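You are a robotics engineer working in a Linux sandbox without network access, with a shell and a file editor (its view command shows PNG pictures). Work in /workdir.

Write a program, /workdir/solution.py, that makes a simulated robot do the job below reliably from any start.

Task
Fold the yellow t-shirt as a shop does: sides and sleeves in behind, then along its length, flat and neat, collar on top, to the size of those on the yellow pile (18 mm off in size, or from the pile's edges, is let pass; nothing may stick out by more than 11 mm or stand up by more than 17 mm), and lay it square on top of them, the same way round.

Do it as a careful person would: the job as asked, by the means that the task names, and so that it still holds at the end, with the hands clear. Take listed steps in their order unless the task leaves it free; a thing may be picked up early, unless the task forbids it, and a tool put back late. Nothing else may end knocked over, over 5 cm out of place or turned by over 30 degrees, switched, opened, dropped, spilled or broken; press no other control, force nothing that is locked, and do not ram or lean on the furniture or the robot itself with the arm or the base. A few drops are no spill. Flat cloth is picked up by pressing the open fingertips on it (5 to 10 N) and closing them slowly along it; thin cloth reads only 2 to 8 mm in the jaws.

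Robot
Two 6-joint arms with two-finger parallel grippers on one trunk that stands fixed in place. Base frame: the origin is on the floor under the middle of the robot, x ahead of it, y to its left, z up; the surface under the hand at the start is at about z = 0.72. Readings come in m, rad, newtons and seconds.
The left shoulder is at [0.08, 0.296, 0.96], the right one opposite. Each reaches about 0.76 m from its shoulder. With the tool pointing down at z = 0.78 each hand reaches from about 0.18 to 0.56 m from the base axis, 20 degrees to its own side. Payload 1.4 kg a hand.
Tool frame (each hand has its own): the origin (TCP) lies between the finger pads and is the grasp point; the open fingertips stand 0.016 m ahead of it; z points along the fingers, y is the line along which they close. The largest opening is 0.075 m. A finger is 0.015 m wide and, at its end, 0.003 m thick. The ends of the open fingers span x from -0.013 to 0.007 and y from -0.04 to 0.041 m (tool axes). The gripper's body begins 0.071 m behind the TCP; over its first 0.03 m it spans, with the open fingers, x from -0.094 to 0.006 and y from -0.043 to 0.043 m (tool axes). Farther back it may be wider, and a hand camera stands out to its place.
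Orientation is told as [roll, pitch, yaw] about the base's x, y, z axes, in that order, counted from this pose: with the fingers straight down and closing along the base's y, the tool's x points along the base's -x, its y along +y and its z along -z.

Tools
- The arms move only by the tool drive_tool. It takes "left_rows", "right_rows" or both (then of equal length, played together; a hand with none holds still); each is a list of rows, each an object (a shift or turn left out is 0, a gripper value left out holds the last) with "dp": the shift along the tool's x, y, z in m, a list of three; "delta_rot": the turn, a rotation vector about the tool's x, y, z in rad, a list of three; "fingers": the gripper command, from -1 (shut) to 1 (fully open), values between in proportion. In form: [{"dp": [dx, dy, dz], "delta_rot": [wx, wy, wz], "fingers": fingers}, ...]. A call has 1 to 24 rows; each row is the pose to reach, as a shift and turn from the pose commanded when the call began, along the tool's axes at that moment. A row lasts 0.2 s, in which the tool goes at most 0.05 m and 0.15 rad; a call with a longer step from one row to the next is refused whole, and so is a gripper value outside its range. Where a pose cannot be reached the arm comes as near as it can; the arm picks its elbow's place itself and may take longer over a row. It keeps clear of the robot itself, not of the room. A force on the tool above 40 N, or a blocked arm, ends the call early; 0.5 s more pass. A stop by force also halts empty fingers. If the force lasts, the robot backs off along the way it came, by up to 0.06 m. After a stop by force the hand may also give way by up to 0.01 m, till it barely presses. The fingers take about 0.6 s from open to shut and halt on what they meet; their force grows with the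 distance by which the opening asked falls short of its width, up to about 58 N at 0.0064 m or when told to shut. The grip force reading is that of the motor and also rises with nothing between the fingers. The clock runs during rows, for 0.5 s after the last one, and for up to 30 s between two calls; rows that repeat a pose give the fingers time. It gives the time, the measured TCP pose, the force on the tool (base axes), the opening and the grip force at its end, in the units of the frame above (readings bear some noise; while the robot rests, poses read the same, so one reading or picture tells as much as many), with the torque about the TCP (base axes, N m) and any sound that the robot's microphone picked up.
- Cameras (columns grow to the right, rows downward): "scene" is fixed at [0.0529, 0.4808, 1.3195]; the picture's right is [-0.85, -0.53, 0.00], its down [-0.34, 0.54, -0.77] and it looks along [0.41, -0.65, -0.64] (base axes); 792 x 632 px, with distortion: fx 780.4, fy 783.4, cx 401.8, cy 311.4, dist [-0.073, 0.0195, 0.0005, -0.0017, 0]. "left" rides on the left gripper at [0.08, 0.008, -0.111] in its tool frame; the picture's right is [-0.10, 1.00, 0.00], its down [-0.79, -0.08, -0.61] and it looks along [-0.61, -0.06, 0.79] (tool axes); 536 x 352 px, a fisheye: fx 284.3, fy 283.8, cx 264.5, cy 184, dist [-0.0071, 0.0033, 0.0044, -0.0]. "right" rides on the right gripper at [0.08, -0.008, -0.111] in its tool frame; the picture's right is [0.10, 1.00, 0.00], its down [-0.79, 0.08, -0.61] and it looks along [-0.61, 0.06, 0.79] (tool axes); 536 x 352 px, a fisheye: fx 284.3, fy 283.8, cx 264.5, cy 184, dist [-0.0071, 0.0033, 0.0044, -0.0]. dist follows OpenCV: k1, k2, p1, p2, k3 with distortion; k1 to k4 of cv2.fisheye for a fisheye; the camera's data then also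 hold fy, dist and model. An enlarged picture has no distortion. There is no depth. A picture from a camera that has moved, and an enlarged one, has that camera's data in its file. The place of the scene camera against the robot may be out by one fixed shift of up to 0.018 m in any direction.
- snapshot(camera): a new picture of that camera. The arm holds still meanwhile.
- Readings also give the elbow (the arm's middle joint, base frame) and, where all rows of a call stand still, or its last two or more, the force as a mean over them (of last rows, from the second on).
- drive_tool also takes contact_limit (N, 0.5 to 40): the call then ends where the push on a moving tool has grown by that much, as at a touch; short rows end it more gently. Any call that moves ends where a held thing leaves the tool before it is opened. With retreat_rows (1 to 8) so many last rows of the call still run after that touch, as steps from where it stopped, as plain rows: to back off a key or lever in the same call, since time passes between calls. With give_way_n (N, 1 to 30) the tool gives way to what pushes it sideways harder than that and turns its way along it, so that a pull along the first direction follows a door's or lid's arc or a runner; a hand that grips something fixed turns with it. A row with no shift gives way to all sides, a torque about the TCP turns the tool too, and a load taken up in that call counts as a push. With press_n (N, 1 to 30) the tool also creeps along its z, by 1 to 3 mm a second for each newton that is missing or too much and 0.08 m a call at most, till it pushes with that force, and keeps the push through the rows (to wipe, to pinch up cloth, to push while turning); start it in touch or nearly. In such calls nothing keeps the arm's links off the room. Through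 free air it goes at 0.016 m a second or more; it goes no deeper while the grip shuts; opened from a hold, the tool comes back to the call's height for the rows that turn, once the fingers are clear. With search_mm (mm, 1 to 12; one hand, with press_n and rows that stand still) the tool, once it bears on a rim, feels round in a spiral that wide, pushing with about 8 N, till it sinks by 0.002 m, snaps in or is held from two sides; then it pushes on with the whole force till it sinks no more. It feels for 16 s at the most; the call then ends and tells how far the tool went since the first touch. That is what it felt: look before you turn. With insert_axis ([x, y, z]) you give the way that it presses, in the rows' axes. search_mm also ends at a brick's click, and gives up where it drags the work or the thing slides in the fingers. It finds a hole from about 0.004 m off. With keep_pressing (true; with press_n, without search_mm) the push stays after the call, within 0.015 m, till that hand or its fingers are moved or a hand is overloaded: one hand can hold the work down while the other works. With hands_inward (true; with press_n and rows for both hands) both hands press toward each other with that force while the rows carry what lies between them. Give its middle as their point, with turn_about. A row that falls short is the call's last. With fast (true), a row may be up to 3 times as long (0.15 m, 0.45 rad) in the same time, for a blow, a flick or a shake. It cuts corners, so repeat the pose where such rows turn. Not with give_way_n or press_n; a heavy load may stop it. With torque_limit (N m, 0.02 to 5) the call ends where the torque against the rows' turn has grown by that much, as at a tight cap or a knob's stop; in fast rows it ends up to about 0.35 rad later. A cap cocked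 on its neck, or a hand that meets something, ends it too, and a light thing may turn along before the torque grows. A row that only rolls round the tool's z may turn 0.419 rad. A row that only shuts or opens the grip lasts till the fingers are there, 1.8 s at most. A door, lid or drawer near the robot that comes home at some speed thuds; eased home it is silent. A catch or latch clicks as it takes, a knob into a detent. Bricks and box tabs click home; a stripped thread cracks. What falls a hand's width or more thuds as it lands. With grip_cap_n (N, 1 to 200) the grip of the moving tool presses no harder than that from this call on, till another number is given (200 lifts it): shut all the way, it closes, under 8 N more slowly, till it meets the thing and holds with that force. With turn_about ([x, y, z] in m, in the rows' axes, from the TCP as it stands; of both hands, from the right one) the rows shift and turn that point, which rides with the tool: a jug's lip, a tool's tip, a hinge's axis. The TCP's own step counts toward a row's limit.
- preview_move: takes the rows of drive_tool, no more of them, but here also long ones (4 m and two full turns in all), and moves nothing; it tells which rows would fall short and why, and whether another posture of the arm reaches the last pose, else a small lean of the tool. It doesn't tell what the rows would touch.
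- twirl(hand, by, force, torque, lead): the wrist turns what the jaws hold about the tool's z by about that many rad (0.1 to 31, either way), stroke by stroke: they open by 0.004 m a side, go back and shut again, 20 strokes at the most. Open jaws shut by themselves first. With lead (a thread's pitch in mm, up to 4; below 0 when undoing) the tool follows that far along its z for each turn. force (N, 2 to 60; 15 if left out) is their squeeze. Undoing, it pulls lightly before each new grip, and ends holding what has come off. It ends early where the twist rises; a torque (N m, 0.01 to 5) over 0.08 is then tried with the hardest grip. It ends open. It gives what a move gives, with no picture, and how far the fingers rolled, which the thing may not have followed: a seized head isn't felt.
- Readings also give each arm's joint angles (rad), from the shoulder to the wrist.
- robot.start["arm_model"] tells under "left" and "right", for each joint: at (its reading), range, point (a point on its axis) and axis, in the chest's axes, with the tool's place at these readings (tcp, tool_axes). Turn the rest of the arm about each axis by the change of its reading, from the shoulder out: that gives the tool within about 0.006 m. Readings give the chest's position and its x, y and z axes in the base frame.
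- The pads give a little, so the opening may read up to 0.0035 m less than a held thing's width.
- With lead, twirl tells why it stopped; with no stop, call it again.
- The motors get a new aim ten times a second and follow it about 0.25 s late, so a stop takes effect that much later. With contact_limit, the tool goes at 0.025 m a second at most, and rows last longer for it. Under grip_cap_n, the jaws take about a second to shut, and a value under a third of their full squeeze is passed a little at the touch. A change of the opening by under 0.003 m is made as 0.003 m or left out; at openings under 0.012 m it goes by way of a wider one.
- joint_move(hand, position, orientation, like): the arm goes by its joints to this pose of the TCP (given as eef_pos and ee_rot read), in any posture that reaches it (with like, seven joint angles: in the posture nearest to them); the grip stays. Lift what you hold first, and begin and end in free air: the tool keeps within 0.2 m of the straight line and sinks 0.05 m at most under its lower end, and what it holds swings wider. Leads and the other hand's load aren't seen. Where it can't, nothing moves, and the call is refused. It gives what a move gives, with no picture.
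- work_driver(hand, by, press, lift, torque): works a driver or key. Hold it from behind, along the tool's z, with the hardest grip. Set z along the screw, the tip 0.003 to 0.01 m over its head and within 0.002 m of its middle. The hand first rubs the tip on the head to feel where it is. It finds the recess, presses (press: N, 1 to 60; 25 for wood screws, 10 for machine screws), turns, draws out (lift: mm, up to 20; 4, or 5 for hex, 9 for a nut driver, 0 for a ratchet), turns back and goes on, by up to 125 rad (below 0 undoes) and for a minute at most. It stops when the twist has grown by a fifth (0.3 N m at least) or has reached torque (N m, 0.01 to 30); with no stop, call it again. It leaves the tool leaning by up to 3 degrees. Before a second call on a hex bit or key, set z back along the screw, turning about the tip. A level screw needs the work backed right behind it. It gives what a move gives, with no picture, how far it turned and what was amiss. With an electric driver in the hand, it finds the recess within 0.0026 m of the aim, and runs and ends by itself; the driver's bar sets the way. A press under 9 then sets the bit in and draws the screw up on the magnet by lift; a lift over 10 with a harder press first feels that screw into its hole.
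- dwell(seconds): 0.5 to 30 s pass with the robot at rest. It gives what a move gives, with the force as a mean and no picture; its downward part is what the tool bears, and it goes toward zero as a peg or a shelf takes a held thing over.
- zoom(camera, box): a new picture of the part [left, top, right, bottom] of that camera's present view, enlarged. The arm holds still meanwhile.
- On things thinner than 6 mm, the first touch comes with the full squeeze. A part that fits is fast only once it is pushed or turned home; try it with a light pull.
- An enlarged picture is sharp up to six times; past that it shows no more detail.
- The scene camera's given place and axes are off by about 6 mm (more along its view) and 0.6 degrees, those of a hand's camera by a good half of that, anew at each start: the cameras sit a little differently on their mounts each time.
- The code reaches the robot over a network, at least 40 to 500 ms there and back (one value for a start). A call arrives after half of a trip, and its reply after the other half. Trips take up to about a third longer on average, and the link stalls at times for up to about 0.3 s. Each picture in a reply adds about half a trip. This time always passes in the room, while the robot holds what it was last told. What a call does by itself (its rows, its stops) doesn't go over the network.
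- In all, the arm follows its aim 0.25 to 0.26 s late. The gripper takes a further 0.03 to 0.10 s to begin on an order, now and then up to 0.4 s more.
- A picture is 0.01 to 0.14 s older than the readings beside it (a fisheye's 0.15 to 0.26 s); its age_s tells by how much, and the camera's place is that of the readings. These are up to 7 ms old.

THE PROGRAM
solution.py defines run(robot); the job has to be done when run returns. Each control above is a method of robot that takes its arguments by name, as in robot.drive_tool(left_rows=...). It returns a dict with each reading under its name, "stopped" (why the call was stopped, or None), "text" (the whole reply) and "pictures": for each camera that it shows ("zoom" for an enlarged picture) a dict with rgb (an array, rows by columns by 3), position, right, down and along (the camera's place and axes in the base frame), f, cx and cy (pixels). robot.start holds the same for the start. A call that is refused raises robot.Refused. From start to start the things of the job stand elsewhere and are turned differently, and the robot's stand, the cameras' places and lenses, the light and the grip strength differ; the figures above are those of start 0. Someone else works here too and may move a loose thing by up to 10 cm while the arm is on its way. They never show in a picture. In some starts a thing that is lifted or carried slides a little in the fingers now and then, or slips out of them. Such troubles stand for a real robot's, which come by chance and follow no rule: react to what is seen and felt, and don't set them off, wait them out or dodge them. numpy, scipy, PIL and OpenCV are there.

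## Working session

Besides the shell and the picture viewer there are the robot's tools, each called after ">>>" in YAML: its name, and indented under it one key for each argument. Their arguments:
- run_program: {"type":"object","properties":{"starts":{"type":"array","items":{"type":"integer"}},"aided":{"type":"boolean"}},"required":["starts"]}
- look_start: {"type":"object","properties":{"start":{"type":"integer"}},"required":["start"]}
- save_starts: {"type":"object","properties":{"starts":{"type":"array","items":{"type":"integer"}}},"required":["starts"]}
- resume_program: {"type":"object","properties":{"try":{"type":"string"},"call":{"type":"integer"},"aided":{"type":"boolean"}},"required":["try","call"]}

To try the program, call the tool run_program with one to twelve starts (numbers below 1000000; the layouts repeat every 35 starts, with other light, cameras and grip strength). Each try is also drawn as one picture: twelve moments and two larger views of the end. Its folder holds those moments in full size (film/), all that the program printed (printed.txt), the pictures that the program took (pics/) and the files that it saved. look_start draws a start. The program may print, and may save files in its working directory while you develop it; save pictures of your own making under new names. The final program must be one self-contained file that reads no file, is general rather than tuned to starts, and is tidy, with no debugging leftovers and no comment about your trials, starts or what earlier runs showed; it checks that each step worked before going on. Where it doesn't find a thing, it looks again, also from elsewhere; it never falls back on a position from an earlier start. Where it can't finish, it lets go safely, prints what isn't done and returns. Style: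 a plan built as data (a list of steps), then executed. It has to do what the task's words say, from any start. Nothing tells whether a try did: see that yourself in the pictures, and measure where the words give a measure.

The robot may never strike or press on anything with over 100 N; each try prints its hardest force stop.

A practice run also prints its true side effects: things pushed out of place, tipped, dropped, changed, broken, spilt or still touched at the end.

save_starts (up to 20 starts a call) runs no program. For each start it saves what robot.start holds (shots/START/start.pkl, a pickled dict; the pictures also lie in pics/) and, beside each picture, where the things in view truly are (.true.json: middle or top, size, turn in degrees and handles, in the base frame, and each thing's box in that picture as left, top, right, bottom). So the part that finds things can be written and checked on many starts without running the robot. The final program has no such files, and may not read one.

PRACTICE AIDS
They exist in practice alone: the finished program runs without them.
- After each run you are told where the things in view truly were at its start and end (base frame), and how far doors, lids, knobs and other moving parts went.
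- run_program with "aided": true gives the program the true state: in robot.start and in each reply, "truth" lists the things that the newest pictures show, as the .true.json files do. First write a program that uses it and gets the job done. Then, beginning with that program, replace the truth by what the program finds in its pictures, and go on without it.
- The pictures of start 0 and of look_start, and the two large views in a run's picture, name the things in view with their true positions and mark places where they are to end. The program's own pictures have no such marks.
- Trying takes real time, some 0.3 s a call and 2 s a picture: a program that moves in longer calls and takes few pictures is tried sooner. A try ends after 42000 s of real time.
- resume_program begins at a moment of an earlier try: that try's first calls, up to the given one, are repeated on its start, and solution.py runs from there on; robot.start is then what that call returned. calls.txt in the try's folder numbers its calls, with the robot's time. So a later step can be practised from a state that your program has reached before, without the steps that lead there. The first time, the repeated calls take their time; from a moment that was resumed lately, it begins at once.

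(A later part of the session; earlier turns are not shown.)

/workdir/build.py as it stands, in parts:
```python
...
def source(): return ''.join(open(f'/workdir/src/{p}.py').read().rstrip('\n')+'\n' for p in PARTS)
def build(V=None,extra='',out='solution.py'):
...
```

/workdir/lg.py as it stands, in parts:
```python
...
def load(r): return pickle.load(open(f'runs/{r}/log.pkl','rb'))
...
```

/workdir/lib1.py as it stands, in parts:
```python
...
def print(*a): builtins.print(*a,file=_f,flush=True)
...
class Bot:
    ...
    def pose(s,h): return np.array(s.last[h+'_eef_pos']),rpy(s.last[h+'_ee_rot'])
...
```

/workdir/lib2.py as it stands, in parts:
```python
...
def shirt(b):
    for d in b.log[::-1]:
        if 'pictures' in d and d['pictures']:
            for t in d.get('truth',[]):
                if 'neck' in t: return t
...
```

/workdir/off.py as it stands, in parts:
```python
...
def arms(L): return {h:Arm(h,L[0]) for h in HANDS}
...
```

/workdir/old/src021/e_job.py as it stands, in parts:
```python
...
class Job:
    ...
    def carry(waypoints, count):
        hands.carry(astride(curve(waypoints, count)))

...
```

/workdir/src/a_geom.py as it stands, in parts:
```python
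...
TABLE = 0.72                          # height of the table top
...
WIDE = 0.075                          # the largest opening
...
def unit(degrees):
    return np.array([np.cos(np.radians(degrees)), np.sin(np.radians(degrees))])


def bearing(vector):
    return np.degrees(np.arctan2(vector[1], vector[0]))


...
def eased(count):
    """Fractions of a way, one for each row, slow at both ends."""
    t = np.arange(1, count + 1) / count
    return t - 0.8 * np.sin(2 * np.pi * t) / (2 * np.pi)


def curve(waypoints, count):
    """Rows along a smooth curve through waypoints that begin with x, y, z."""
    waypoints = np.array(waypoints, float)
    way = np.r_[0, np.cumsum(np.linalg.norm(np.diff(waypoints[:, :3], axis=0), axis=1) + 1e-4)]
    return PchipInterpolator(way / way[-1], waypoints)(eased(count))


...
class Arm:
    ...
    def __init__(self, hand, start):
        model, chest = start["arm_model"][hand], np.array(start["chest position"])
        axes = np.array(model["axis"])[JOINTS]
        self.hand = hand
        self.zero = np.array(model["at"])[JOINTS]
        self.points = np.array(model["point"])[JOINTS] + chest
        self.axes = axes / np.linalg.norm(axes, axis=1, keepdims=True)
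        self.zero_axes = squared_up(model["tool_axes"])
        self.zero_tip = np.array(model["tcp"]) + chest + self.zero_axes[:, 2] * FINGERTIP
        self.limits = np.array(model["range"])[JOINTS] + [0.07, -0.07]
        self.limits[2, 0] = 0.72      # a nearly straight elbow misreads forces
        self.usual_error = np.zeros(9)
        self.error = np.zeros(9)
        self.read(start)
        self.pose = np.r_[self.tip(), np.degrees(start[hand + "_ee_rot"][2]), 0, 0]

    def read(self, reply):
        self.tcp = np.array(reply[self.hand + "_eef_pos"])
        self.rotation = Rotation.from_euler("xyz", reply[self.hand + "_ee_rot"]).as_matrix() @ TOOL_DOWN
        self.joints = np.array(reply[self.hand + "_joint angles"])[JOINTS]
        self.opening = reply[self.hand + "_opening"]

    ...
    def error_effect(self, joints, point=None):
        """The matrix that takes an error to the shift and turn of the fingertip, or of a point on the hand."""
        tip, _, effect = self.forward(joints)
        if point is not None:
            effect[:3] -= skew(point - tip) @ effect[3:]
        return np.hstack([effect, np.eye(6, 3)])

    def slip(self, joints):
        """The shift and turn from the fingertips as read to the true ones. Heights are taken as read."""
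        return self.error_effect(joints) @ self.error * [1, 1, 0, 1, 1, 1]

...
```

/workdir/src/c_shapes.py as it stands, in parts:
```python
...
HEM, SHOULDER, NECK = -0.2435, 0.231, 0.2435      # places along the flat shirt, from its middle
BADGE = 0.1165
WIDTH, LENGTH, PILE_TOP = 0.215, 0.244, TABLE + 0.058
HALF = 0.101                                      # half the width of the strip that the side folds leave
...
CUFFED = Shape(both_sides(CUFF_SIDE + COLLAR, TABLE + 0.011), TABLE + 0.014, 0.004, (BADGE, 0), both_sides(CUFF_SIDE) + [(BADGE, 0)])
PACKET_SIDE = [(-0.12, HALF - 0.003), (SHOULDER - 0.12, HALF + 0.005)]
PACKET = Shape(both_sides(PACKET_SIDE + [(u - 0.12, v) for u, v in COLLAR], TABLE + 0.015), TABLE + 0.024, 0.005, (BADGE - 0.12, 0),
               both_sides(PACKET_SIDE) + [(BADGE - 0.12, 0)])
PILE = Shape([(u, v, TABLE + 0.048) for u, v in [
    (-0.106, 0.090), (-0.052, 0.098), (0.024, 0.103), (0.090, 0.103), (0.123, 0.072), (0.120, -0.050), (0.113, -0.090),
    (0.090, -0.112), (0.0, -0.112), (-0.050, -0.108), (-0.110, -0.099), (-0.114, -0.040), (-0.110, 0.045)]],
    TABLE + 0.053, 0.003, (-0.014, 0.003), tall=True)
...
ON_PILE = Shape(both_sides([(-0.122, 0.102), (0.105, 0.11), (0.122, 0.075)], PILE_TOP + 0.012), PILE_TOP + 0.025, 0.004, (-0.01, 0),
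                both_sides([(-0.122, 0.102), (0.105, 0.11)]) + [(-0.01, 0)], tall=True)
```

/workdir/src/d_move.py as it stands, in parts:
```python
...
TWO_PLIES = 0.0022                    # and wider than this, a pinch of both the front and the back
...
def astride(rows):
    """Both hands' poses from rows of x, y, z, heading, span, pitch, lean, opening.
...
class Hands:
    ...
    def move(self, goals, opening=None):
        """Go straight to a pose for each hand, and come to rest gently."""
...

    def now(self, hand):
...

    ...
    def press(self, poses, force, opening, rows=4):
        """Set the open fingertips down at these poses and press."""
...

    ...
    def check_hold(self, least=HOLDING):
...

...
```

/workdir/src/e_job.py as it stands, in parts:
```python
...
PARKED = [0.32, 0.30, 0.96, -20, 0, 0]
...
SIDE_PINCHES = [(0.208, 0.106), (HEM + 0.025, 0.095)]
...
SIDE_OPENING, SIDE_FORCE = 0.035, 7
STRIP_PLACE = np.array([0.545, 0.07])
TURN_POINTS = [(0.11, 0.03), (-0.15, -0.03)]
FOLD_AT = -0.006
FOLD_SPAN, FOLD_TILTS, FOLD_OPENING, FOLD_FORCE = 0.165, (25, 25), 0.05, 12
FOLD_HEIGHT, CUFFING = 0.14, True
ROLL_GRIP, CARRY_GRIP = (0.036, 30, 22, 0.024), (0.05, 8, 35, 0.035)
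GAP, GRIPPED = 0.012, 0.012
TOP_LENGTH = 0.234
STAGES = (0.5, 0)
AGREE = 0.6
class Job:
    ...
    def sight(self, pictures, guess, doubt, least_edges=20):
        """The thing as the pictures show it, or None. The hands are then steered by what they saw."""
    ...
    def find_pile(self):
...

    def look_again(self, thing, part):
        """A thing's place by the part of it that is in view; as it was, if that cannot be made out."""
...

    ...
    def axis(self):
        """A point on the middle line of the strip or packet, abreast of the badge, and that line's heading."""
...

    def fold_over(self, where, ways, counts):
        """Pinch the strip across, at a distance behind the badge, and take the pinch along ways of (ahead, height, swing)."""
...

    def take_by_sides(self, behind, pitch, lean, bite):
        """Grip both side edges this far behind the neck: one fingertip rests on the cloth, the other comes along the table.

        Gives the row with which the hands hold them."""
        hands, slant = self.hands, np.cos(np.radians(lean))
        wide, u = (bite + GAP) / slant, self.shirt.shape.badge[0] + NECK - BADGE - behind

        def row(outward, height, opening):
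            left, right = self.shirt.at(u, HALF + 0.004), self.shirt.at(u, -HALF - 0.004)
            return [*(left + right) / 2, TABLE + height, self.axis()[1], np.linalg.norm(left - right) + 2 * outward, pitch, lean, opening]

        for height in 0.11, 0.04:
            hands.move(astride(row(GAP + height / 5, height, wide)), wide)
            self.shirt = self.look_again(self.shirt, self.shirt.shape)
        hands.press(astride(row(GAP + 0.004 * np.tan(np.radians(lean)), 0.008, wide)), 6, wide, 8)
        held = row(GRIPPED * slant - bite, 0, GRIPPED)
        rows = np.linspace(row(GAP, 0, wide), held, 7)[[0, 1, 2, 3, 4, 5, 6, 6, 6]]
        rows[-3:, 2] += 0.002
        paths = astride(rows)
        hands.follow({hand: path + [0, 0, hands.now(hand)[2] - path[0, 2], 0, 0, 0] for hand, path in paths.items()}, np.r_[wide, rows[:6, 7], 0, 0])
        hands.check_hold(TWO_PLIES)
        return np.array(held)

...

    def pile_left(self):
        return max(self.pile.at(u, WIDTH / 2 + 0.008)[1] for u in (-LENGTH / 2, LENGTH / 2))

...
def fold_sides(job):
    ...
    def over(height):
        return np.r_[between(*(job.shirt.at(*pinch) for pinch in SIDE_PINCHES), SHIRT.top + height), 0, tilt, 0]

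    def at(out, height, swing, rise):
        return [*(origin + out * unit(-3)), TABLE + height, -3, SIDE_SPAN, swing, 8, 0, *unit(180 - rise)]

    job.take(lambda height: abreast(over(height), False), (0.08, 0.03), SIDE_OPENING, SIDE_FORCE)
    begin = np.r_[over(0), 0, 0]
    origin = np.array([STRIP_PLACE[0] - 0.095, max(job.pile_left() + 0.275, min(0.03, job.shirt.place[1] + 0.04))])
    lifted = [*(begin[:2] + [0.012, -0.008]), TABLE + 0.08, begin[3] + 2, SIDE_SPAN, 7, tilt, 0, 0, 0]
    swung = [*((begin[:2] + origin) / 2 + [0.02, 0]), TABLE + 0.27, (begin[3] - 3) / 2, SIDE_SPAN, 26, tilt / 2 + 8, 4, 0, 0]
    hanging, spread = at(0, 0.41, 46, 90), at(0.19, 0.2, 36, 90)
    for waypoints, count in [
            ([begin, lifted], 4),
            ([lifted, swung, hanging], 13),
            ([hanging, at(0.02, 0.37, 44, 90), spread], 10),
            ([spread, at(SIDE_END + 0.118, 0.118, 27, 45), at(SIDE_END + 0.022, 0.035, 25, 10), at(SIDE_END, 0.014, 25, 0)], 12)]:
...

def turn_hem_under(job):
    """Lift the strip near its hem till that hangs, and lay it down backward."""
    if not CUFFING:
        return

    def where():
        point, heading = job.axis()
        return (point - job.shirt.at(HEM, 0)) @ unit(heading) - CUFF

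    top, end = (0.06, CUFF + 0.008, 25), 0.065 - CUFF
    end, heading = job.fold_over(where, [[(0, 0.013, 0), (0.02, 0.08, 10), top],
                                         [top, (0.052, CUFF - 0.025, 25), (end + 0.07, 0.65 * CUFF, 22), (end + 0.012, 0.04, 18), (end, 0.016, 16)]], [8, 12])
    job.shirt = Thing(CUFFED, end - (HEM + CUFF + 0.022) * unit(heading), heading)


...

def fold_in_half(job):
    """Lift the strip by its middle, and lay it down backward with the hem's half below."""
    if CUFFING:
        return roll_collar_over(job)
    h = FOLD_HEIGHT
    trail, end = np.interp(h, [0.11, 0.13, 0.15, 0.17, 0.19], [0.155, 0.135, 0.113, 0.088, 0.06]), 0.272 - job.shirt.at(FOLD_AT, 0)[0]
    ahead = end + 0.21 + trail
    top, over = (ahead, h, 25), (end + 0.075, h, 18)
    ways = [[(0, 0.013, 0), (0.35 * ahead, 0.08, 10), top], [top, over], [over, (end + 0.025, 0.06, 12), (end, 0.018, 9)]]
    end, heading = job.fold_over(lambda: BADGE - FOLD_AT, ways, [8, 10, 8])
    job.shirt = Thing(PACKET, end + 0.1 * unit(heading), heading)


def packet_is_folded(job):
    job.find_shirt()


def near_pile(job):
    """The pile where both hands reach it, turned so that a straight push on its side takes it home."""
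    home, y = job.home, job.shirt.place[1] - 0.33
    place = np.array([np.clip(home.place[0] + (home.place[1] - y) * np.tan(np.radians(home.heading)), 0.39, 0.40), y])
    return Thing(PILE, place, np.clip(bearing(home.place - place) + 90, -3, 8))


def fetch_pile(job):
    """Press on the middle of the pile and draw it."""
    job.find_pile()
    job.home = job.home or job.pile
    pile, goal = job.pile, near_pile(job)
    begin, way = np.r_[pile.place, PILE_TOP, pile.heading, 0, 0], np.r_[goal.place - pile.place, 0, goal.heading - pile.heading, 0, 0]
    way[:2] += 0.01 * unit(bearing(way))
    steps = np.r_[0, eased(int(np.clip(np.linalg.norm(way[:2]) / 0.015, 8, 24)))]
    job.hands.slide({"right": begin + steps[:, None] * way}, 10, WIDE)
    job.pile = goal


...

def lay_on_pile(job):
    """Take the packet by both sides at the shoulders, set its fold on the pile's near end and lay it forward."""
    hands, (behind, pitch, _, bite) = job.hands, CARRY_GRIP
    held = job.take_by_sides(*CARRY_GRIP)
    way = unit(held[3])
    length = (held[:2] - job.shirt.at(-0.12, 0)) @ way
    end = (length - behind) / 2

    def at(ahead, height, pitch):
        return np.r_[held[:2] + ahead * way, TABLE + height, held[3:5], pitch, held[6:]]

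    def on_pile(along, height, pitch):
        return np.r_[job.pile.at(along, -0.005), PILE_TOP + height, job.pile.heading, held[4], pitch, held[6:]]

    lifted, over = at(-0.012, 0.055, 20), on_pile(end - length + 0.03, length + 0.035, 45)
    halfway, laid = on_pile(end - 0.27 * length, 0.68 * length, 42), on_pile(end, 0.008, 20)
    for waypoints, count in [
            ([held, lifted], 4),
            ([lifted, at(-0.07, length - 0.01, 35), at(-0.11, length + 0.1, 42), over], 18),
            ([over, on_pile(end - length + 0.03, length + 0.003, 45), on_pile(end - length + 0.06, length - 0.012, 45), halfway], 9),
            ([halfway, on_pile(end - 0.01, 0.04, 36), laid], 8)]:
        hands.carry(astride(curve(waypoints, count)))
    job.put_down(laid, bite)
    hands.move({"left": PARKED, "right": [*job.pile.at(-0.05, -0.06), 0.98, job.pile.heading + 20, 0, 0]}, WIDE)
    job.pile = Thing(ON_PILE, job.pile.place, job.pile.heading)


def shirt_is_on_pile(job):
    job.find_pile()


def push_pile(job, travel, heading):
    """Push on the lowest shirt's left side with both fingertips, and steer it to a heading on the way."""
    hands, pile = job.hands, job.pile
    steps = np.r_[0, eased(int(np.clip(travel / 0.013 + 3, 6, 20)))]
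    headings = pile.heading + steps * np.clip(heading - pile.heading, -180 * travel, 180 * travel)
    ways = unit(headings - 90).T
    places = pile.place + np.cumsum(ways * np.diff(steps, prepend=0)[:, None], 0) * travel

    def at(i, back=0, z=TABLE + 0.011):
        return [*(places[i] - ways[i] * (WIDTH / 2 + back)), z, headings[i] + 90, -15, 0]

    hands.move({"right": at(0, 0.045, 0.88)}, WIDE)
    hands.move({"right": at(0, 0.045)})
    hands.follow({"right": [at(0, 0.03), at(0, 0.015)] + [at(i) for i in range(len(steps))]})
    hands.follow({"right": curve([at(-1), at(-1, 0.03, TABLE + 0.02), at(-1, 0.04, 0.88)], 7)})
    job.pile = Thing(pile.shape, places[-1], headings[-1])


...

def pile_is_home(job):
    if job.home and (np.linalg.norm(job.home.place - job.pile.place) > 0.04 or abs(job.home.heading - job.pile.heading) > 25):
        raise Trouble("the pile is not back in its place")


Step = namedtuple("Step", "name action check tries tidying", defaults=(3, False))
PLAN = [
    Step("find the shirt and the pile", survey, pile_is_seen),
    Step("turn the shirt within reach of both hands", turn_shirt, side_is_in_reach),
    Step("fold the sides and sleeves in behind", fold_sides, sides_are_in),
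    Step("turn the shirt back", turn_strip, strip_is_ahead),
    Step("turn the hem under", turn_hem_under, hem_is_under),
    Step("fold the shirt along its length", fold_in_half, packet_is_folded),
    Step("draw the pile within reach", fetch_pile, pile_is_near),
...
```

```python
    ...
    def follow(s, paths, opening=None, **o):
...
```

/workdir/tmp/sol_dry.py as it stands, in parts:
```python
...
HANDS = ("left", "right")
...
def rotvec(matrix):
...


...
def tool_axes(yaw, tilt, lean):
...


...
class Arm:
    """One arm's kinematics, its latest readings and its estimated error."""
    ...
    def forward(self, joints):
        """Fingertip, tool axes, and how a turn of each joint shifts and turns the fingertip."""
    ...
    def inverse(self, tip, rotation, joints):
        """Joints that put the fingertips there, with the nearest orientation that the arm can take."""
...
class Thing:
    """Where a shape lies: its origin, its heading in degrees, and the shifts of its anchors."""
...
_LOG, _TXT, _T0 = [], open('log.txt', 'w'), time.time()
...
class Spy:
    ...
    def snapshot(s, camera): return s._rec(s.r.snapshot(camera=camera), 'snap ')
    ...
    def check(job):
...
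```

View /workdir/v/m.jpg

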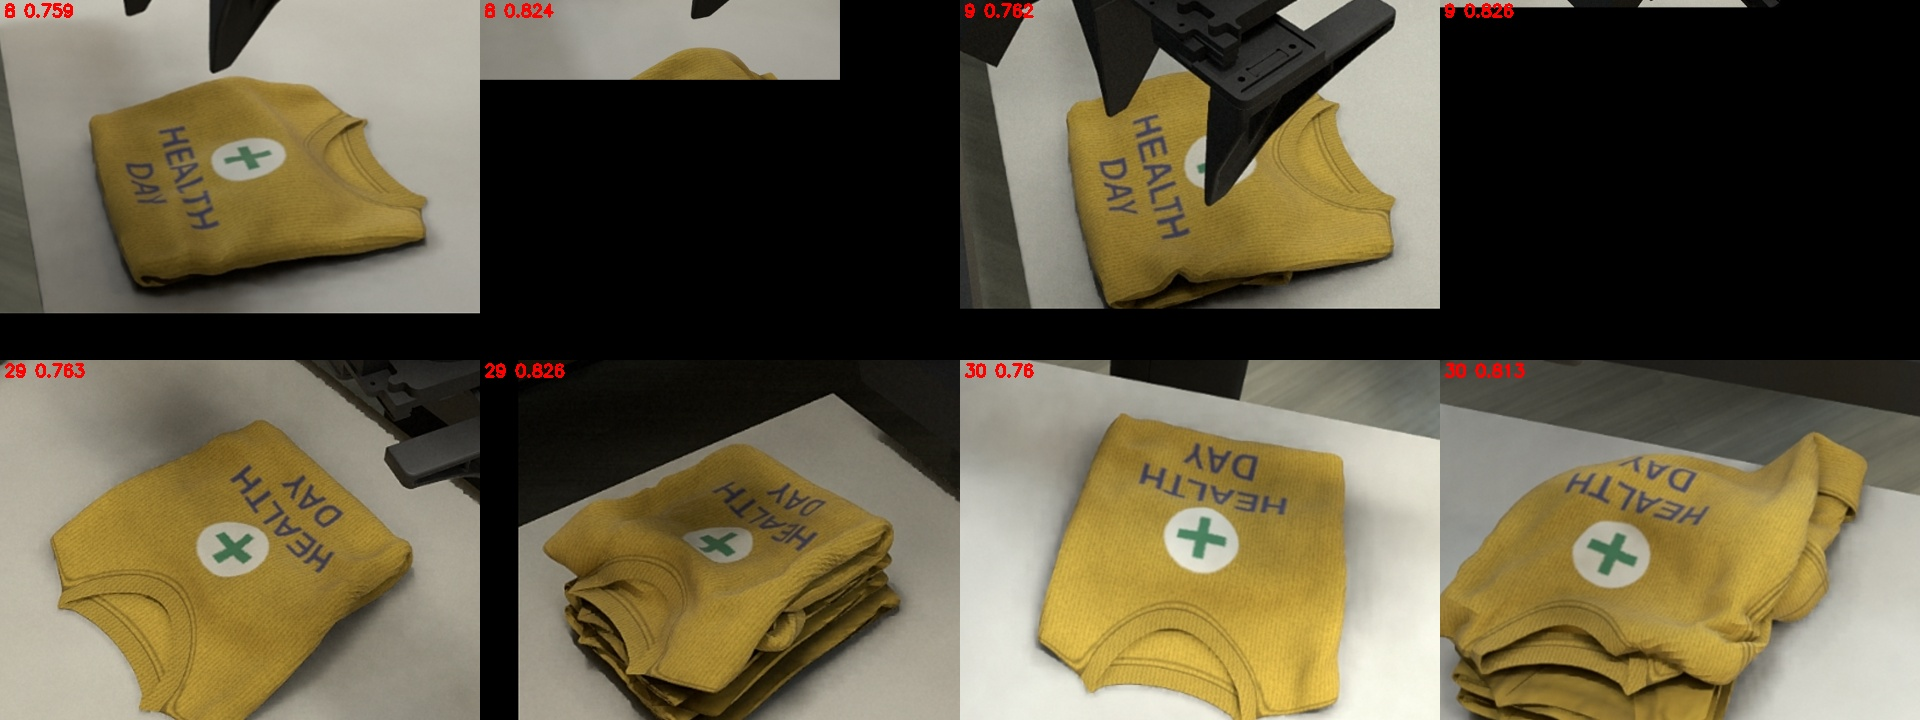

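```bash
cd /workdir && mkdir -p old/src023 && cp src/*.py old/src023/ && cat build.py d3.py fake.py src/x_ghost.py
```

```text
from cam import truth
PARTS=['a_geom','b_vision','c_shapes','d_move','e_job']
def source(): return ''.join(open(f'/workdir/src/{p}.py').read().rstrip('\n')+'\n' for p in PARTS)
def build(V=None,extra='',out='solution.py'):
    s=source()
    if V is not None:
        K={}
        for k,v in V.items():
            if k is None: K[None]=v; continue
            c=[x for x in truth(k%35) if 'neck' in x][0]['centre']; K[round(c[0],3),round(c[1],3)]=v
        assert len(K)==len(V)
        s+=open('/workdir/src/z_dev.py').read()+'VAR='+repr(K)+'\n'+extra
    open('/workdir/'+out,'w').write(s)
if __name__=='__main__': build()
"""dry runs of given variants over layouts: shortfalls of place and orientation"""
from build import *
import sys,dry,io,contextlib
def check(V,starts=None):
    for s,v in V.items():
        build({None:v},'','tmp/sol_dry.py'); f=io.StringIO()
        with contextlib.redirect_stdout(f): dry.dry(s,'/workdir/tmp/sol_dry.py')
        t=f.getvalue().strip().split('\n'); print(s,t[-1],t[:-1][:4])
        for l in open('tmp/log.txt'):
            if 'ORI' in l or 'TROUBLE' in l or 'Error' in l: print('    ',l.strip()[:150])
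"""kinematic stand-in for the robot, to catch program errors"""
import pickle,numpy as np,sys,copy
from scipy.spatial.transform import Rotation as Rot
R0=np.diag([-1.,1,-1])
class Fake:
    class Refused(Exception): pass
    def __init__(s,start,truth=None):
        s.start=pickle.load(open(f'/workdir/shots/{start}/start.pkl','rb')); s.st={k:v for k,v in s.start.items() if k not in('pictures','arm_model')}
        if truth: s.start['truth']=truth
        s.truth=truth
    def drive_tool(s,**a):
        n=None
        for h in('left','right'):
            rows=a.get(h+'_rows')
            if not rows: continue
            assert 1<=len(rows)<=24 and n in(None,len(rows)); n=len(rows)
            p=np.array(s.st[h+'_eef_pos']);R=Rot.from_euler('xyz',s.st[h+'_ee_rot']).as_matrix()@R0; lp=np.zeros(3);lw=np.zeros(3)
            for r in rows:
                dp=np.array(r.get('dp',[0,0,0]));w=np.array(r.get('delta_rot',[0,0,0]))
                if np.linalg.norm(dp-lp)>.05 or max(np.linalg.norm(w-lw),(Rot.from_rotvec(lw).inv()*Rot.from_rotvec(w)).magnitude())>.15: print('!!! step too long',h,np.linalg.norm(dp-lp),np.linalg.norm(w-lw))
                lp,lw=dp,w
                if 'fingers' in r: assert -1<=r['fingers']<=1; s.st[h+'_opening']=max((r['fingers']+1)/2*.075,.003)
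            s.st[h+'_eef_pos']=list(p+R@dp); s.st[h+'_ee_rot']=list(Rot.from_matrix(R@Rot.from_rotvec(w).as_matrix()@R0).as_euler('xyz'))
        s.st['clock']+=.2*n+.5
        return {**s.st,'stopped':None,'text':''}
    def snapshot(s,camera): return {'pictures':{camera:s.start['pictures'][camera]},'truth':s.truth}
def EXTRA():
    global fit, search
    real = [True]; f0, s0, l0 = fit, search, Hands.look
    def fit(p, g, *a, **k):
        if real[0]: return f0(p, g, *a, **k)
        g.edge_count, g.agreement = 300, 1.; return g
    def search(p, shape, area, hs): return s0(p, shape, area, hs) if real[0] else Thing(shape, [(area[0]+area[1])/2, (area[2]+area[3])/2], np.mean(hs))
    Hands.look = lambda s, hands=HANDS: l0(s, hands) if real[0] else []
    def seen(job): pile_is_seen(job); real[0] = False
    PLAN[0] = PLAN[0]._replace(check=seen)
    Hands.check_hold = lambda s, *a: None
    Hands.press = lambda s, poses, force, opening, *a: s.move(poses, opening)
    Hands.pinch = lambda s, poses, opening, *a: s.move(poses, 0.004)
    globals()['mark'] = lambda *a: None
    w0 = Hands.follow
    def follow(s, paths, opening=None, **o):
        paths = {h: np.atleast_2d(p).copy() for h, p in paths.items()}; rows = {}
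        if min(p[:, 2].min() for p in paths.values()) < .83:
            for h, p in paths.items():
                arm = s.arms[h]; rows[h + '_rows'] = [{'dp': (arm.rotation.T @ (q - arm.tcp)).tolist(), 'delta_rot': rotvec(arm.rotation.T @ R).tolist()} for q, R in arm.aims(p[-24:])]
            try: t = s.robot.r.preview_move(**rows)['text'].replace('\n', ' ')
            except s.robot.Refused as e: t = 'REF ' + str(e)
            note('PREV', _where(), t)
        for p in paths.values(): p[:, 2] = np.maximum(p[:, 2], np.where(p[:, 1] < -.24, .81, .757))
        try: w0(s, paths, opening)
        except Trouble: pass
    Hands.follow = follow
```

```bash
cd /workdir && cat dry.py | head -80; python - <<'EOF'
import sys; sys.path.insert(0,'.')
from build import *
exec(source())
import pickle
st=pickle.load(open('shots/0/start.pkl','rb')); A={h:Arm(h,st) for h in HANDS}
def miss(h,pose):
    a=A[h]; R=tool_axes(*pose[3:]); j=a.zero
    for k in (.33,.66,1): j=a.inverse(a.zero_tip*(1-k)+k*pose[:3],R,j)
    t,ax,_=a.forward(j); return np.linalg.norm(t-pose[:3])*1e3,np.degrees(np.linalg.norm(rotvec(R@ax.T)))
for lean,pitch in ((20,0),(20,15),(35,0),(35,15),(45,15)):
  print('lean',lean,'pitch',pitch)
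  for x in (.3,.35,.4,.45,.5):
    out=[]
    for hd in (-16,0,16):
      best=None
      for y in np.arange(-.15,-.45,-.01):
        m=[miss('left',astride([x,y,z,hd,sp,pitch,lean,.012])['left'][0]) for z,sp in ((.87,.08),(.82,.08),(.785,.14))]
        if max(a for a,b in m)>2 or max(b for a,b in m)>4: break
        best=y
      out.append(None if best is None else round(best,2))
    print('  x',x,out)
EOF
```

```text
"""kinematic dry run of solution.py, with rendered stand-in pictures taken from the job's own belief"""
import pickle,numpy as np,sys,os,time
from scipy.spatial.transform import Rotation as Rot
from cam import truth
def dry(start,path='/workdir/solution.py',verbose=False):
    T=truth(start); os.chdir('/workdir/tmp'); G={}; exec(open(path).read(),G); R0=G['TOOL_DOWN']
    class Fake:
        class Refused(Exception): pass
        def __init__(s):
            s.start=pickle.load(open(f'/workdir/shots/{start}/start.pkl','rb')); s.start['truth']=T; s.st={k:v for k,v in s.start.items() if k not in('pictures','arm_model')}
            s.A={h:G['Arm'](h,s.start) for h in('left','right')}; s.worst=[]
        def drive_tool(s,**a):
            n=None
            for h in('left','right'):
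                rows=a.get(h+'_rows')
                if not rows: continue
                assert 1<=len(rows)<=24 and n in(None,len(rows)); n=len(rows); A=s.A[h]; q=A.joints
                p=np.array(s.st[h+'_eef_pos']);R=Rot.from_euler('xyz',s.st[h+'_ee_rot']).as_matrix()@R0; lp=np.zeros(3);lw=np.zeros(3)
                for r in rows:
                    dp=np.array(r.get('dp',[0,0,0.]));w=np.array(r.get('delta_rot',[0,0,0.]))
                    if np.linalg.norm(dp-lp)>.05 or max(np.linalg.norm(w-lw),(Rot.from_rotvec(lw).inv()*Rot.from_rotvec(w)).magnitude())>.15: print('!!! step too long',h,np.linalg.norm(dp-lp),np.linalg.norm(w-lw))
                    lp,lw=dp,w
                    if 'fingers' in r: assert -1<=r['fingers']<=1; s.st[h+'_opening']=max((r['fingers']+1)/2*.075,.003)
                    R1=R@Rot.from_rotvec(w).as_matrix(); tip=p+R@dp+R1[:,2]*.016; q=A.inverse(tip,R1,q); t1,R2,_=A.forward(q)
                    if np.linalg.norm(t1-tip)>.002: print('  short',h,np.round(tip,3),round(np.linalg.norm(t1-tip)*1e3))
                s.st[h+'_eef_pos']=list(p+R@dp); s.st[h+'_ee_rot']=list(Rot.from_matrix(R1@R0).as_euler('xyz')); j=np.zeros(7); j[G['JOINTS']]=q; s.st[h+'_joint angles']=list(j); A.read(s.st)
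            s.st['clock']+=.2*n+.5
            return {**s.st,'stopped':None,'text':''}
        def dwell(s,seconds): s.st['clock']+=seconds; return {**s.st,'stopped':None,'text':''}
        def snapshot(s,camera): s.st['clock']+=.17; return {**s.st,'pictures':{camera:s.start['pictures'][camera]},'truth':None}
    sh=next(t for t in T if 'neck' in t); c=np.array(sh['own_corners'])[:,:2]; o=(c[0]+c[1])/2; hd=G['bearing'](np.array(sh['neck'][:2])-o)
    pl=max((t for t in T if t['name'].startswith('folded')),key=lambda t:t['centre'][2],default={'centre':[.45,-.54,.77],'yaw':-80}); Thing=G['Thing']; seen=set()
    def search(pictures,shape,area,headings):
        if shape not in seen and shape is G['FLAT']: seen.add(shape); return Thing(shape,o-G['unit'](hd)*G['HEM'],hd)
        if shape not in seen and shape is G['PILE']: seen.add(shape); return Thing(shape,pl['centre'][:2],pl['yaw']+90)
        return Thing(shape,[(area[0]+area[1])/2,(area[2]+area[3])/2],np.mean(headings))
    def fit(pictures,guess,*a,**k): guess.edge_count,guess.agreement=300,1.; return guess
    G['search']=search; G['_fit0' if '_fit0' in G else 'fit']=fit
    F=Fake(); t0=time.process_time(); G['run'](F); print(start,'clock',round(F.st['clock']),'cpu',round(time.process_time()-t0,1)); os.chdir('/workdir')
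if __name__=='__main__':
    for s in sys.argv[1:]: dry(int(s))
lean 20 pitch 0
  x 0.3 [np.float64(-0.21), np.float64(-0.25), np.float64(-0.28)]
  x 0.35 [np.float64(-0.16), np.float64(-0.21), np.float64(-0.25)]
  x 0.4 [None, np.float64(-0.16), np.float64(-0.21)]
  x 0.45 [None, None, np.float64(-0.15)]
  x 0.5 [None, None, None]
lean 20 pitch 15
  x 0.3 [np.float64(-0.27), np.float64(-0.28), np.float64(-0.29)]
  x 0.35 [np.float64(-0.23), np.float64(-0.26), np.float64(-0.27)]
  x 0.4 [np.float64(-0.19), np.float64(-0.22), np.float64(-0.24)]
  x 0.45 [None, np.float64(-0.18), np.float64(-0.2)]
  x 0.5 [None, None, np.float64(-0.15)]
lean 35 pitch 0
  x 0.3 [np.float64(-0.27), np.float64(-0.32), np.float64(-0.35)]
  x 0.35 [np.float64(-0.22), np.float64(-0.28), np.float64(-0.32)]
  x 0.4 [np.float64(-0.16), np.float64(-0.24), np.float64(-0.29)]
  x 0.45 [None, np.float64(-0.18), np.float64(-0.24)]
  x 0.5 [None, None, np.float64(-0.18)]
lean 35 pitch 15
  x 0.3 [np.float64(-0.32), np.float64(-0.35), np.float64(-0.36)]
  x 0.35 [np.float64(-0.28), np.float64(-0.32), np.float64(-0.34)]
  x 0.4 [np.float64(-0.24), np.float64(-0.29), np.float64(-0.31)]
  x 0.45 [np.float64(-0.18), np.float64(-0.24), np.float64(-0.27)]
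  x 0.5 [None, np.float64(-0.18), np.float64(-0.23)]
lean 45 pitch 15
  x 0.3 [np.float64(-0.35), np.float64(-0.38), np.float64(-0.4)]
  x 0.35 [np.float64(-0.31), np.float64(-0.36), np.float64(-0.38)]
  x 0.4 [np.float64(-0.27), np.float64(-0.32), np.float64(-0.35)]
  x 0.45 [np.float64(-0.21), np.float64(-0.28), np.float64(-0.32)]
  x 0.5 [None, np.float64(-0.22), np.float64(-0.27)]
```

```bash
cd /workdir && python - <<'EOF'
import re
p='src/a_geom.py'; s=open(p).read()
s=s.replace("""        self.error = np.zeros(9)
        self.read(start)""","""        self.error = np.zeros(9)
        self.height_error = 0.0
        self.read(start)""")
s=s.replace('''to the true ones. Heights are taken as read."""
        return self.error_effect(joints) @ self.error * [1, 1, 0, 1, 1, 1]''','''to the true ones. Heights go by touch, not by sight."""
        slip = self.error_effect(joints) @ self.error
        slip[2] = self.height_error
        return slip''')
open(p,'w').write(s)

p='src/c_shapes.py'; s=open(p).read()
s=re.sub(r"CUFF = .*\n","",s); s=re.sub(r"CUFF_SIDE = .*\nCUFFED = .*\n","",s)
s=s.replace("PACKET_SIDE = [(-0.12, HALF - 0.003), (SHOULDER - 0.12, HALF + 0.005)]","PACKET_SIDE = [(-0.127, HALF - 0.003), (0, HALF + 0.002), (SHOULDER - 0.12, HALF + 0.007)]")
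open(p,'w').write(s)

p='src/e_job.py'; s=open(p).read()
s=s.replace("STRIP_PLACE = np.array([0.545, 0.07])","STRIP_PLACE, SIDE_FOLD_X = np.array([0.5, 0.07]), 0.45")
s=s.replace("origin = np.array([STRIP_PLACE[0] - 0.095, max","origin = np.array([SIDE_FOLD_X, max").replace("SIDE_FOLD_X = np.array([0.5, 0.07]), 0.45","SIDE_FOLD_X = np.array([0.5, 0.07]), 0.405")
s=s.replace("""FOLD_HEIGHT, CUFFING = 0.14, True
ROLL_GRIP, CARRY_GRIP = (0.036, 30, 22, 0.024), (0.05, 8, 35, 0.035)
GAP, GRIPPED = 0.012, 0.012
TOP_LENGTH = 0.234
""","""FOLD_HEIGHT = None
BEHIND, PITCH, LEAN, BITE, CARRY_LEAN, SLING = 0.122, 20, 20, 0.045, 35, 0.55
GAP, GRIPPED = 0.012, 0.010
""")
a=s.index("    def take_by_sides"); b=s.index("    def pile_left")
s=s[:a]+'''    def take_by_sides(self):
        """Grip the middle of both side edges: one fingertip rests on the cloth, the other comes along the table.

        Gives the row with which the hands hold them."""
        hands, slant = self.hands, np.cos(np.radians(LEAN))
        wide, u = (BITE + GAP) / slant, self.shirt.shape.badge[0] + NECK - BADGE - BEHIND

        def row(outward, height, opening):
            left, right = self.shirt.at(u, HALF + 0.002), self.shirt.at(u, -HALF - 0.002)
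            return [*(left + right) / 2, TABLE + height, self.axis()[1], np.linalg.norm(left - right) + 2 * outward, PITCH, LEAN, opening]

        for height in 0.11, 0.045:
            hands.move(astride(row(GAP + height / 5, height, wide)), wide)
            self.shirt = self.look_again(self.shirt, self.shirt.shape)
        hands.press(astride(row(GAP + 0.002, 0.007, wide)), 6, wide, 7)
        for hand, pose in astride(row(GAP, 0, wide)).items():
            hands.arms[hand].height_error += pose[0, 2] - hands.now(hand)[2]
        held = row(GRIPPED * slant - BITE, 0.002, GRIPPED)
        rows = np.linspace(row(GAP, 0, wide), held, 7)
        openings = (rows[:-1, 7] + rows[1:, 7]) / 2
        hands.follow(astride(rows[[1, 2, 3, 4, 5, 6, 6, 6]]), np.r_[openings, 0, 0])
        hands.check_hold(TWO_PLIES)
        return np.array(held)

    def put_down(self, held):
        """Undo a grip on the side edges, and leave outward and upward."""
        slant = np.cos(np.radians(held[6]))
        opened = held + [0, 0, 0, 0, 2 * (BITE + GAP - GRIPPED * slant), 0, 0, min((BITE + GAP) / slant, 0.07) - GRIPPED]
        rows = np.vstack([np.linspace(held, opened, 5)[1:], curve([opened, opened + [0, 0, 0.012, 0, 0.03, 0, 0, 0], opened + [0, 0, 0.08, 0, 0.05, 0, 0, 0]], 5)])
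        self.hands.follow(astride(rows), np.r_[held[7], rows[:-1, 7]])

'''+s[b:]
a=s.index("def turn_hem_under"); b=s.index("def packet_is_folded")
s=s[:a]+'''def fold_in_half(job):
    """Lift the strip by its middle till the hem's half hangs, and lay it down backward with that half below."""
    h, lower = FOLD_HEIGHT, FOLD_AT - HEM - 0.005
    if h:
        trail, end = np.interp(h, [0.11, 0.13, 0.15, 0.17, 0.19], [0.155, 0.135, 0.113, 0.088, 0.06]), 0.272 - job.shirt.at(FOLD_AT, 0)[0]
        ahead = end + 0.21 + trail
        top, over = (ahead, h, 25), (end + 0.075, h, 18)
        ways, counts = [[(0, 0.013, 0), (0.35 * ahead, 0.08, 10), top], [top, over], [over, (end + 0.025, 0.06, 12), (end, 0.018, 9)]], [8, 10, 8]
    else:
        top, end = (0.07, lower + 0.004, 25), 0.075 - lower
        ways, counts = [[(0, 0.013, 0), (0.02, 0.09, 10), top],
                        [top, (0.062, lower - 0.025, 25), (end + 0.08, 0.65 * lower, 22), (end + 0.012, 0.045, 18), (end, 0.016, 16)]], [9, 13]
    end, heading = job.fold_over(lambda: BADGE - FOLD_AT, ways, counts)
    job.shirt = Thing(PACKET, end + 0.118 * unit(heading), heading)


'''+s[b:]
a=s.index("def near_pile"); b=s.index("def fetch_pile")
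s=s[:a]+'''def near_pile(job):
    """The pile where both hands reach it, if possible so that a straight push on its side takes it home."""
    home, y = job.home, min(job.shirt.place[1] - 0.31, -0.24)
    x = np.clip(home.place[0] + (home.place[1] - y) * np.tan(np.radians(home.heading)), 0.32, 0.385)
    return Thing(PILE, [x, y], max(home.heading, -8))


'''+s[b:]
a=s.index("def lay_on_pile"); b=s.index("def shirt_is_on_pile")
s=s[:a]+'''def lay_on_pile(job):
    """Take the packet by both sides, carry it as a sling, set its middle on the pile and spread it."""
    hands = job.hands
    held = job.take_by_sides()
    half = held[4] / 2 - GRIPPED
    length = (held[:2] - job.shirt.at(PACKET_SIDE[0][0], 0)) @ unit(held[3]) + BEHIND
    goal = job.pile.at(0.003 + length / 2 - BEHIND, -0.005)

    def slung(place, heading, floor, shares, leans):
        shares = np.atleast_1d(shares)
        heights = floor + 0.9 * half * np.sqrt(1 - shares ** 2)
        return np.column_stack(np.broadcast_arrays(*place, heights, heading, 2 * (half * shares + GRIPPED), PITCH, leans, GRIPPED))

    shares = np.cos(np.arccos(SLING) * np.r_[0, eased(6)])
    raised = slung(held[:2], held[3], held[2], shares, np.linspace(LEAN, CARRY_LEAN, 7))
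    spread = slung(goal, job.pile.heading, PILE_TOP + 0.006, shares[::-1], CARRY_LEAN)
    high, over = (np.r_[row[:2], spread[0, 2] + 0.065, row[3:]] for row in (raised[-1], spread[0]))
    for rows in raised[1:], curve([raised[-1], high], 6), curve([high, over], 10), curve([over, spread[0]], 5), spread[1:]:
        hands.carry(astride(rows))
    job.put_down(spread[-1])
    hands.move({"left": PARKED, "right": [*job.pile.at(-0.05, -0.06), 0.98, job.pile.heading + 20, 0, 0]}, WIDE)
    job.pile = Thing(ON_PILE, job.pile.place, job.pile.heading)


'''+s[b:]
a=s.index("def push_pile"); b=s.index("def pile_is_home")
s=s[:a]+'''def push_pile(job, forward, travel, heading):
    """Push on the lowest shirt's near end or left side with both fingertips, and steer it to a heading on the way."""
    hands, pile = job.hands, job.pile
    aim, depth, yaw, tilt = (0, LENGTH / 2 - 0.008, 0, 15) if forward else (-90, WIDTH / 2, 90, -15)
    steps = np.r_[0, eased(int(np.clip(travel / 0.015 + 3, 5, 20)))]
    headings = pile.heading + steps * np.clip(heading - pile.heading, -150 * travel, 150 * travel)
    ways = unit(headings + aim).T
    places = pile.place + np.cumsum(ways * np.diff(steps, prepend=0)[:, None], 0) * travel

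    def at(i, back=0, z=TABLE + 0.011):
        return [*(places[i] - ways[i] * (depth + back)), z, headings[i] + yaw, tilt, 0]

    hands.move({"right": at(0, 0.035, 0.88)}, WIDE)
    hands.move({"right": at(0, 0.035)})
    hands.follow({"right": [at(0, 0.025), at(0, 0.012)] + [at(i) for i in range(len(steps))]})
    hands.follow({"right": curve([at(-1), at(-1, 0.03, TABLE + 0.02), at(-1, 0.04, 0.88)], 7)})
    job.pile = Thing(pile.shape, places[-1], headings[-1])


def return_pile(job):
    """Push the pile home by stages, to the right and then forward."""
    if job.home is None:
        return
    job.hands.move({"left": PARKED})
    for _ in range(5):
        way = job.home.place - job.pile.place
        ahead, right = way @ unit(job.pile.heading), way @ unit(job.pile.heading - 90)
        if right > 0.018:
            straight = np.clip(bearing(way) + 90, job.home.heading - 12, job.home.heading + 12)
            push_pile(job, False, min(right, 0.17), straight if right > 0.1 else job.home.heading)
        elif ahead > 0.018:
            push_pile(job, True, ahead, job.home.heading)
        else:
            break
        job.find_pile()


'''+s[b:]
s=s.replace('    Step("turn the hem under", turn_hem_under, hem_is_under),\n','').replace("turn_hem_under, ","")
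open(p,'w').write(s)
EOF
grep -n "SIDE_FOLD_X\|STRIP_PLACE" src/e_job.py
cat > src/x_extra.py <<'EOF'
def EXTRA():
    d0 = Spy.drive_tool
    def drive_tool(s, **a):
        r = d0(s, **a); tag = _LOG[-1]['tag']
        if any(k in tag for k in SCENE_AFTER): s.snapshot('scene'); _LOG[-1]['after'] = tag
        if any(k in tag for k in HAND_AFTER):
            for h in HANDS: s.snapshot(h); _LOG[-1]['after'] = tag
        return r
    Spy.drive_tool = drive_tool
    i = next(i for i, s in enumerate(PLAN) if s.action is lay_on_pile); c0 = PLAN[i].check
    def side_view(job):
        try: c0(job)
        finally:
            job.hands.robot.snapshot('right'); _LOG[-1]['after'] = 'top'
            job.hands.move({'left': [*job.pile.at(0, .215), .80, job.pile.heading - 90, 45, 0]}, WIDE)
            job.hands.robot.snapshot('left'); _LOG[-1]['after'] = 'side'
            job.hands.move({'left': PARKED})
    PLAN[i] = PLAN[i]._replace(check=side_view)
SCENE_AFTER = ('lay_on_pile/carry', 'push_pile/follow', 'fold_over/carry')
HAND_AFTER = ('lay_on_pile/carry', 'take_by_sides/follow', 'put_down')
EOF
cat > mk12.py <<'EOF'
from build import *
import sys
S=[5,3,4,26,7,13,16,30,9,29,34,8]; V={}
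N=[(.208,.099),(-.2185,.094)]; Z=[(.208,.101),(-.2185,.101)]
B=[dict(FOLD_AT=-.017,SIDE_PINCHES=N),dict(FOLD_AT=-.029,SIDE_PINCHES=N),dict(FOLD_AT=-.027,FOLD_HEIGHT=.145,SIDE_PINCHES=Z),dict(FOLD_AT=-.027,FOLD_HEIGHT=.16,SIDE_PINCHES=Z)]
for i,s in enumerate(S): V[s]=dict(B[i//3],SLING=[.75,.55,.35][i%3],BITE=[.04,.05][(i+i//3)%2 if i//3%2 else i%2])
if sys.argv[1:]==['dry']:
    import d3; d3.check(V)
else: build(V,open('src/x_ghost.py' if sys.argv[1:] else 'src/x_extra.py').read()); print(list(V),[v['BITE'] for v in V.values()])
EOF
python mk12.py dry
```

```text
14:STRIP_PLACE, SIDE_FOLD_X = np.array([0.5, 0.07]), 0.405
204:    origin = np.array([SIDE_FOLD_X, max(job.pile_left() + 0.275, min(0.03, job.shirt.place[1] + 0.04))])
227:    job.turn(STRIP_PLACE, -3, TURN_POINTS, -25, WIDE, 2)
232:    if abs(job.shirt.heading) > 16 or np.linalg.norm(job.shirt.place - STRIP_PLACE) > 0.04:
5 5 clock 155 cpu 2.3 []
3 3 clock 189 cpu 2.6 []
     ORI right turn_shirt/find_shirt/find/move/follow/<genexpr>/_aims 28 [ 0.42 -0.54  0.96  2.77  0.    0.  ]
     ORI left turn_shirt/turn/slide/move/follow/<genexpr>/_aims 26 [  0.61   0.08   0.8  -48.14   0.     0.  ]
     ORI left turn_shirt/turn/slide/press/move/follow/<genexpr>/_aims 25 [  0.61   0.08   0.79 -48.14   0.     0.  ]
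     ORI left turn_shirt/turn/slide/follow/<genexpr>/_aims 23 [  0.61   0.09   0.73 -47.05   0.     0.  ]
     ORI right fetch_pile/slide/move/follow/<genexpr>/_aims 17 [ 0.43 -0.55  0.96  2.    0.    0.  ]
     ORI right return_pile/find_pile/find/move/follow/<genexpr>/_aims 11 [ 0.4  -0.57  0.99 14.    0.    0.  ]
     ORI right return_pile/push_pile/move/follow/<genexpr>/_aims 10 [ 0.4  -0.57  0.99 14.    0.52  0.  ]
     ORI right return_pile/find_pile/find/move/follow/<genexpr>/_aims 13 [ 0.43 -0.56  0.99  9.67  0.    0.  ]
4 4 clock 155 cpu 2.2 []
26 26 clock 165 cpu 2.3 []
     ORI right turn_shirt/turn/slide/move/follow/<genexpr>/_aims 11 [ 0.5  -0.03  0.8  13.    0.    0.  ]
     ORI right side_is_in_reach/find_shirt/find/move/follow/<genexpr>/_aims 10 [ 0.5  -0.03  0.8  13.16  0.    0.  ]
7 7 clock 163 cpu 2.4 []
     ORI left turn_shirt/turn/slide/move/follow/<genexpr>/_aims 15 [  0.61   0.28   0.8  -43.44   0.     0.  ]
     ORI left turn_shirt/turn/slide/press/move/follow/<genexpr>/_aims 15 [  0.61   0.28   0.79 -43.44   0.     0.  ]
     ORI left turn_shirt/turn/slide/follow/<genexpr>/_aims 13 [  0.61   0.29   0.73 -42.33   0.     0.  ]
     ORI right turn_shirt/turn/slide/move/follow/<genexpr>/_aims 10 [ 0.5  -0.03  0.8  13.    0.    0.  ]
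     ORI right side_is_in_reach/find_shirt/find/move/follow/<genexpr>/_aims 9 [ 0.5  -0.03  0.8  13.16  0.    0.  ]
13 13 clock 175 cpu 2.4 []
     ORI left turn_shirt/turn/slide/move/follow/<genexpr>/_aims 16 [  0.56   0.09   0.8  -43.14   0.     0.  ]
     ORI left turn_shirt/turn/slide/press/move/follow/<genexpr>/_aims 16 [  0.56   0.09   0.79 -43.14   0.     0.  ]
     ORI left turn_shirt/turn/slide/follow/<genexpr>/_aims 14 [  0.56   0.1    0.73 -42.04   0.     0.  ]
16 16 clock 154 cpu 2.2 []
30 30 clock 183 cpu 2.4 []
     ORI left turn_shirt/turn/slide/move/follow/<genexpr>/_aims 15 [  0.57   0.12   0.8  -43.67   0.     0.  ]
     ORI left turn_shirt/turn/slide/press/move/follow/<genexpr>/_aims 14 [  0.57   0.12   0.79 -43.67   0.     0.  ]
     ORI left turn_shirt/turn/slide/follow/<genexpr>/_aims 12 [  0.57   0.13   0.73 -42.55   0.     0.  ]
9 9 clock 179 cpu 2.3 []
     ORI left turn_shirt/turn/slide/move/follow/<genexpr>/_aims 10 [  0.58   0.27   0.8  -36.86   0.     0.  ]
     ORI left turn_shirt/turn/slide/press/move/follow/<genexpr>/_aims 9 [  0.58   0.27   0.79 -36.86   0.     0.  ]
     ORI right return_pile/find_pile/find/move/follow/<genexpr>/_aims 10 [ 0.4  -0.55  0.99 13.48  0.    0.  ]
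29 29 clock 179 cpu 2.3 []
     ORI right return_pile/find_pile/find/move/follow/<genexpr>/_aims 10 [ 0.4  -0.55  0.99 13.48  0.    0.  ]
34 34 clock 153 cpu 2.1 []
8 8 clock 155 cpu 2.2 []
     ORI left turn_shirt/turn/slide/move/follow/<genexpr>/_aims 16 [  0.61   0.26   0.8  -40.65   0.     0.  ]
     ORI left turn_shirt/turn/slide/press/move/follow/<genexpr>/_aims 16 [  0.61   0.26   0.79 -40.65   0.     0.  ]
     ORI left turn_shirt/turn/slide/follow/<genexpr>/_aims 14 [  0.61   0.26   0.73 -39.6    0.     0.  ]
```

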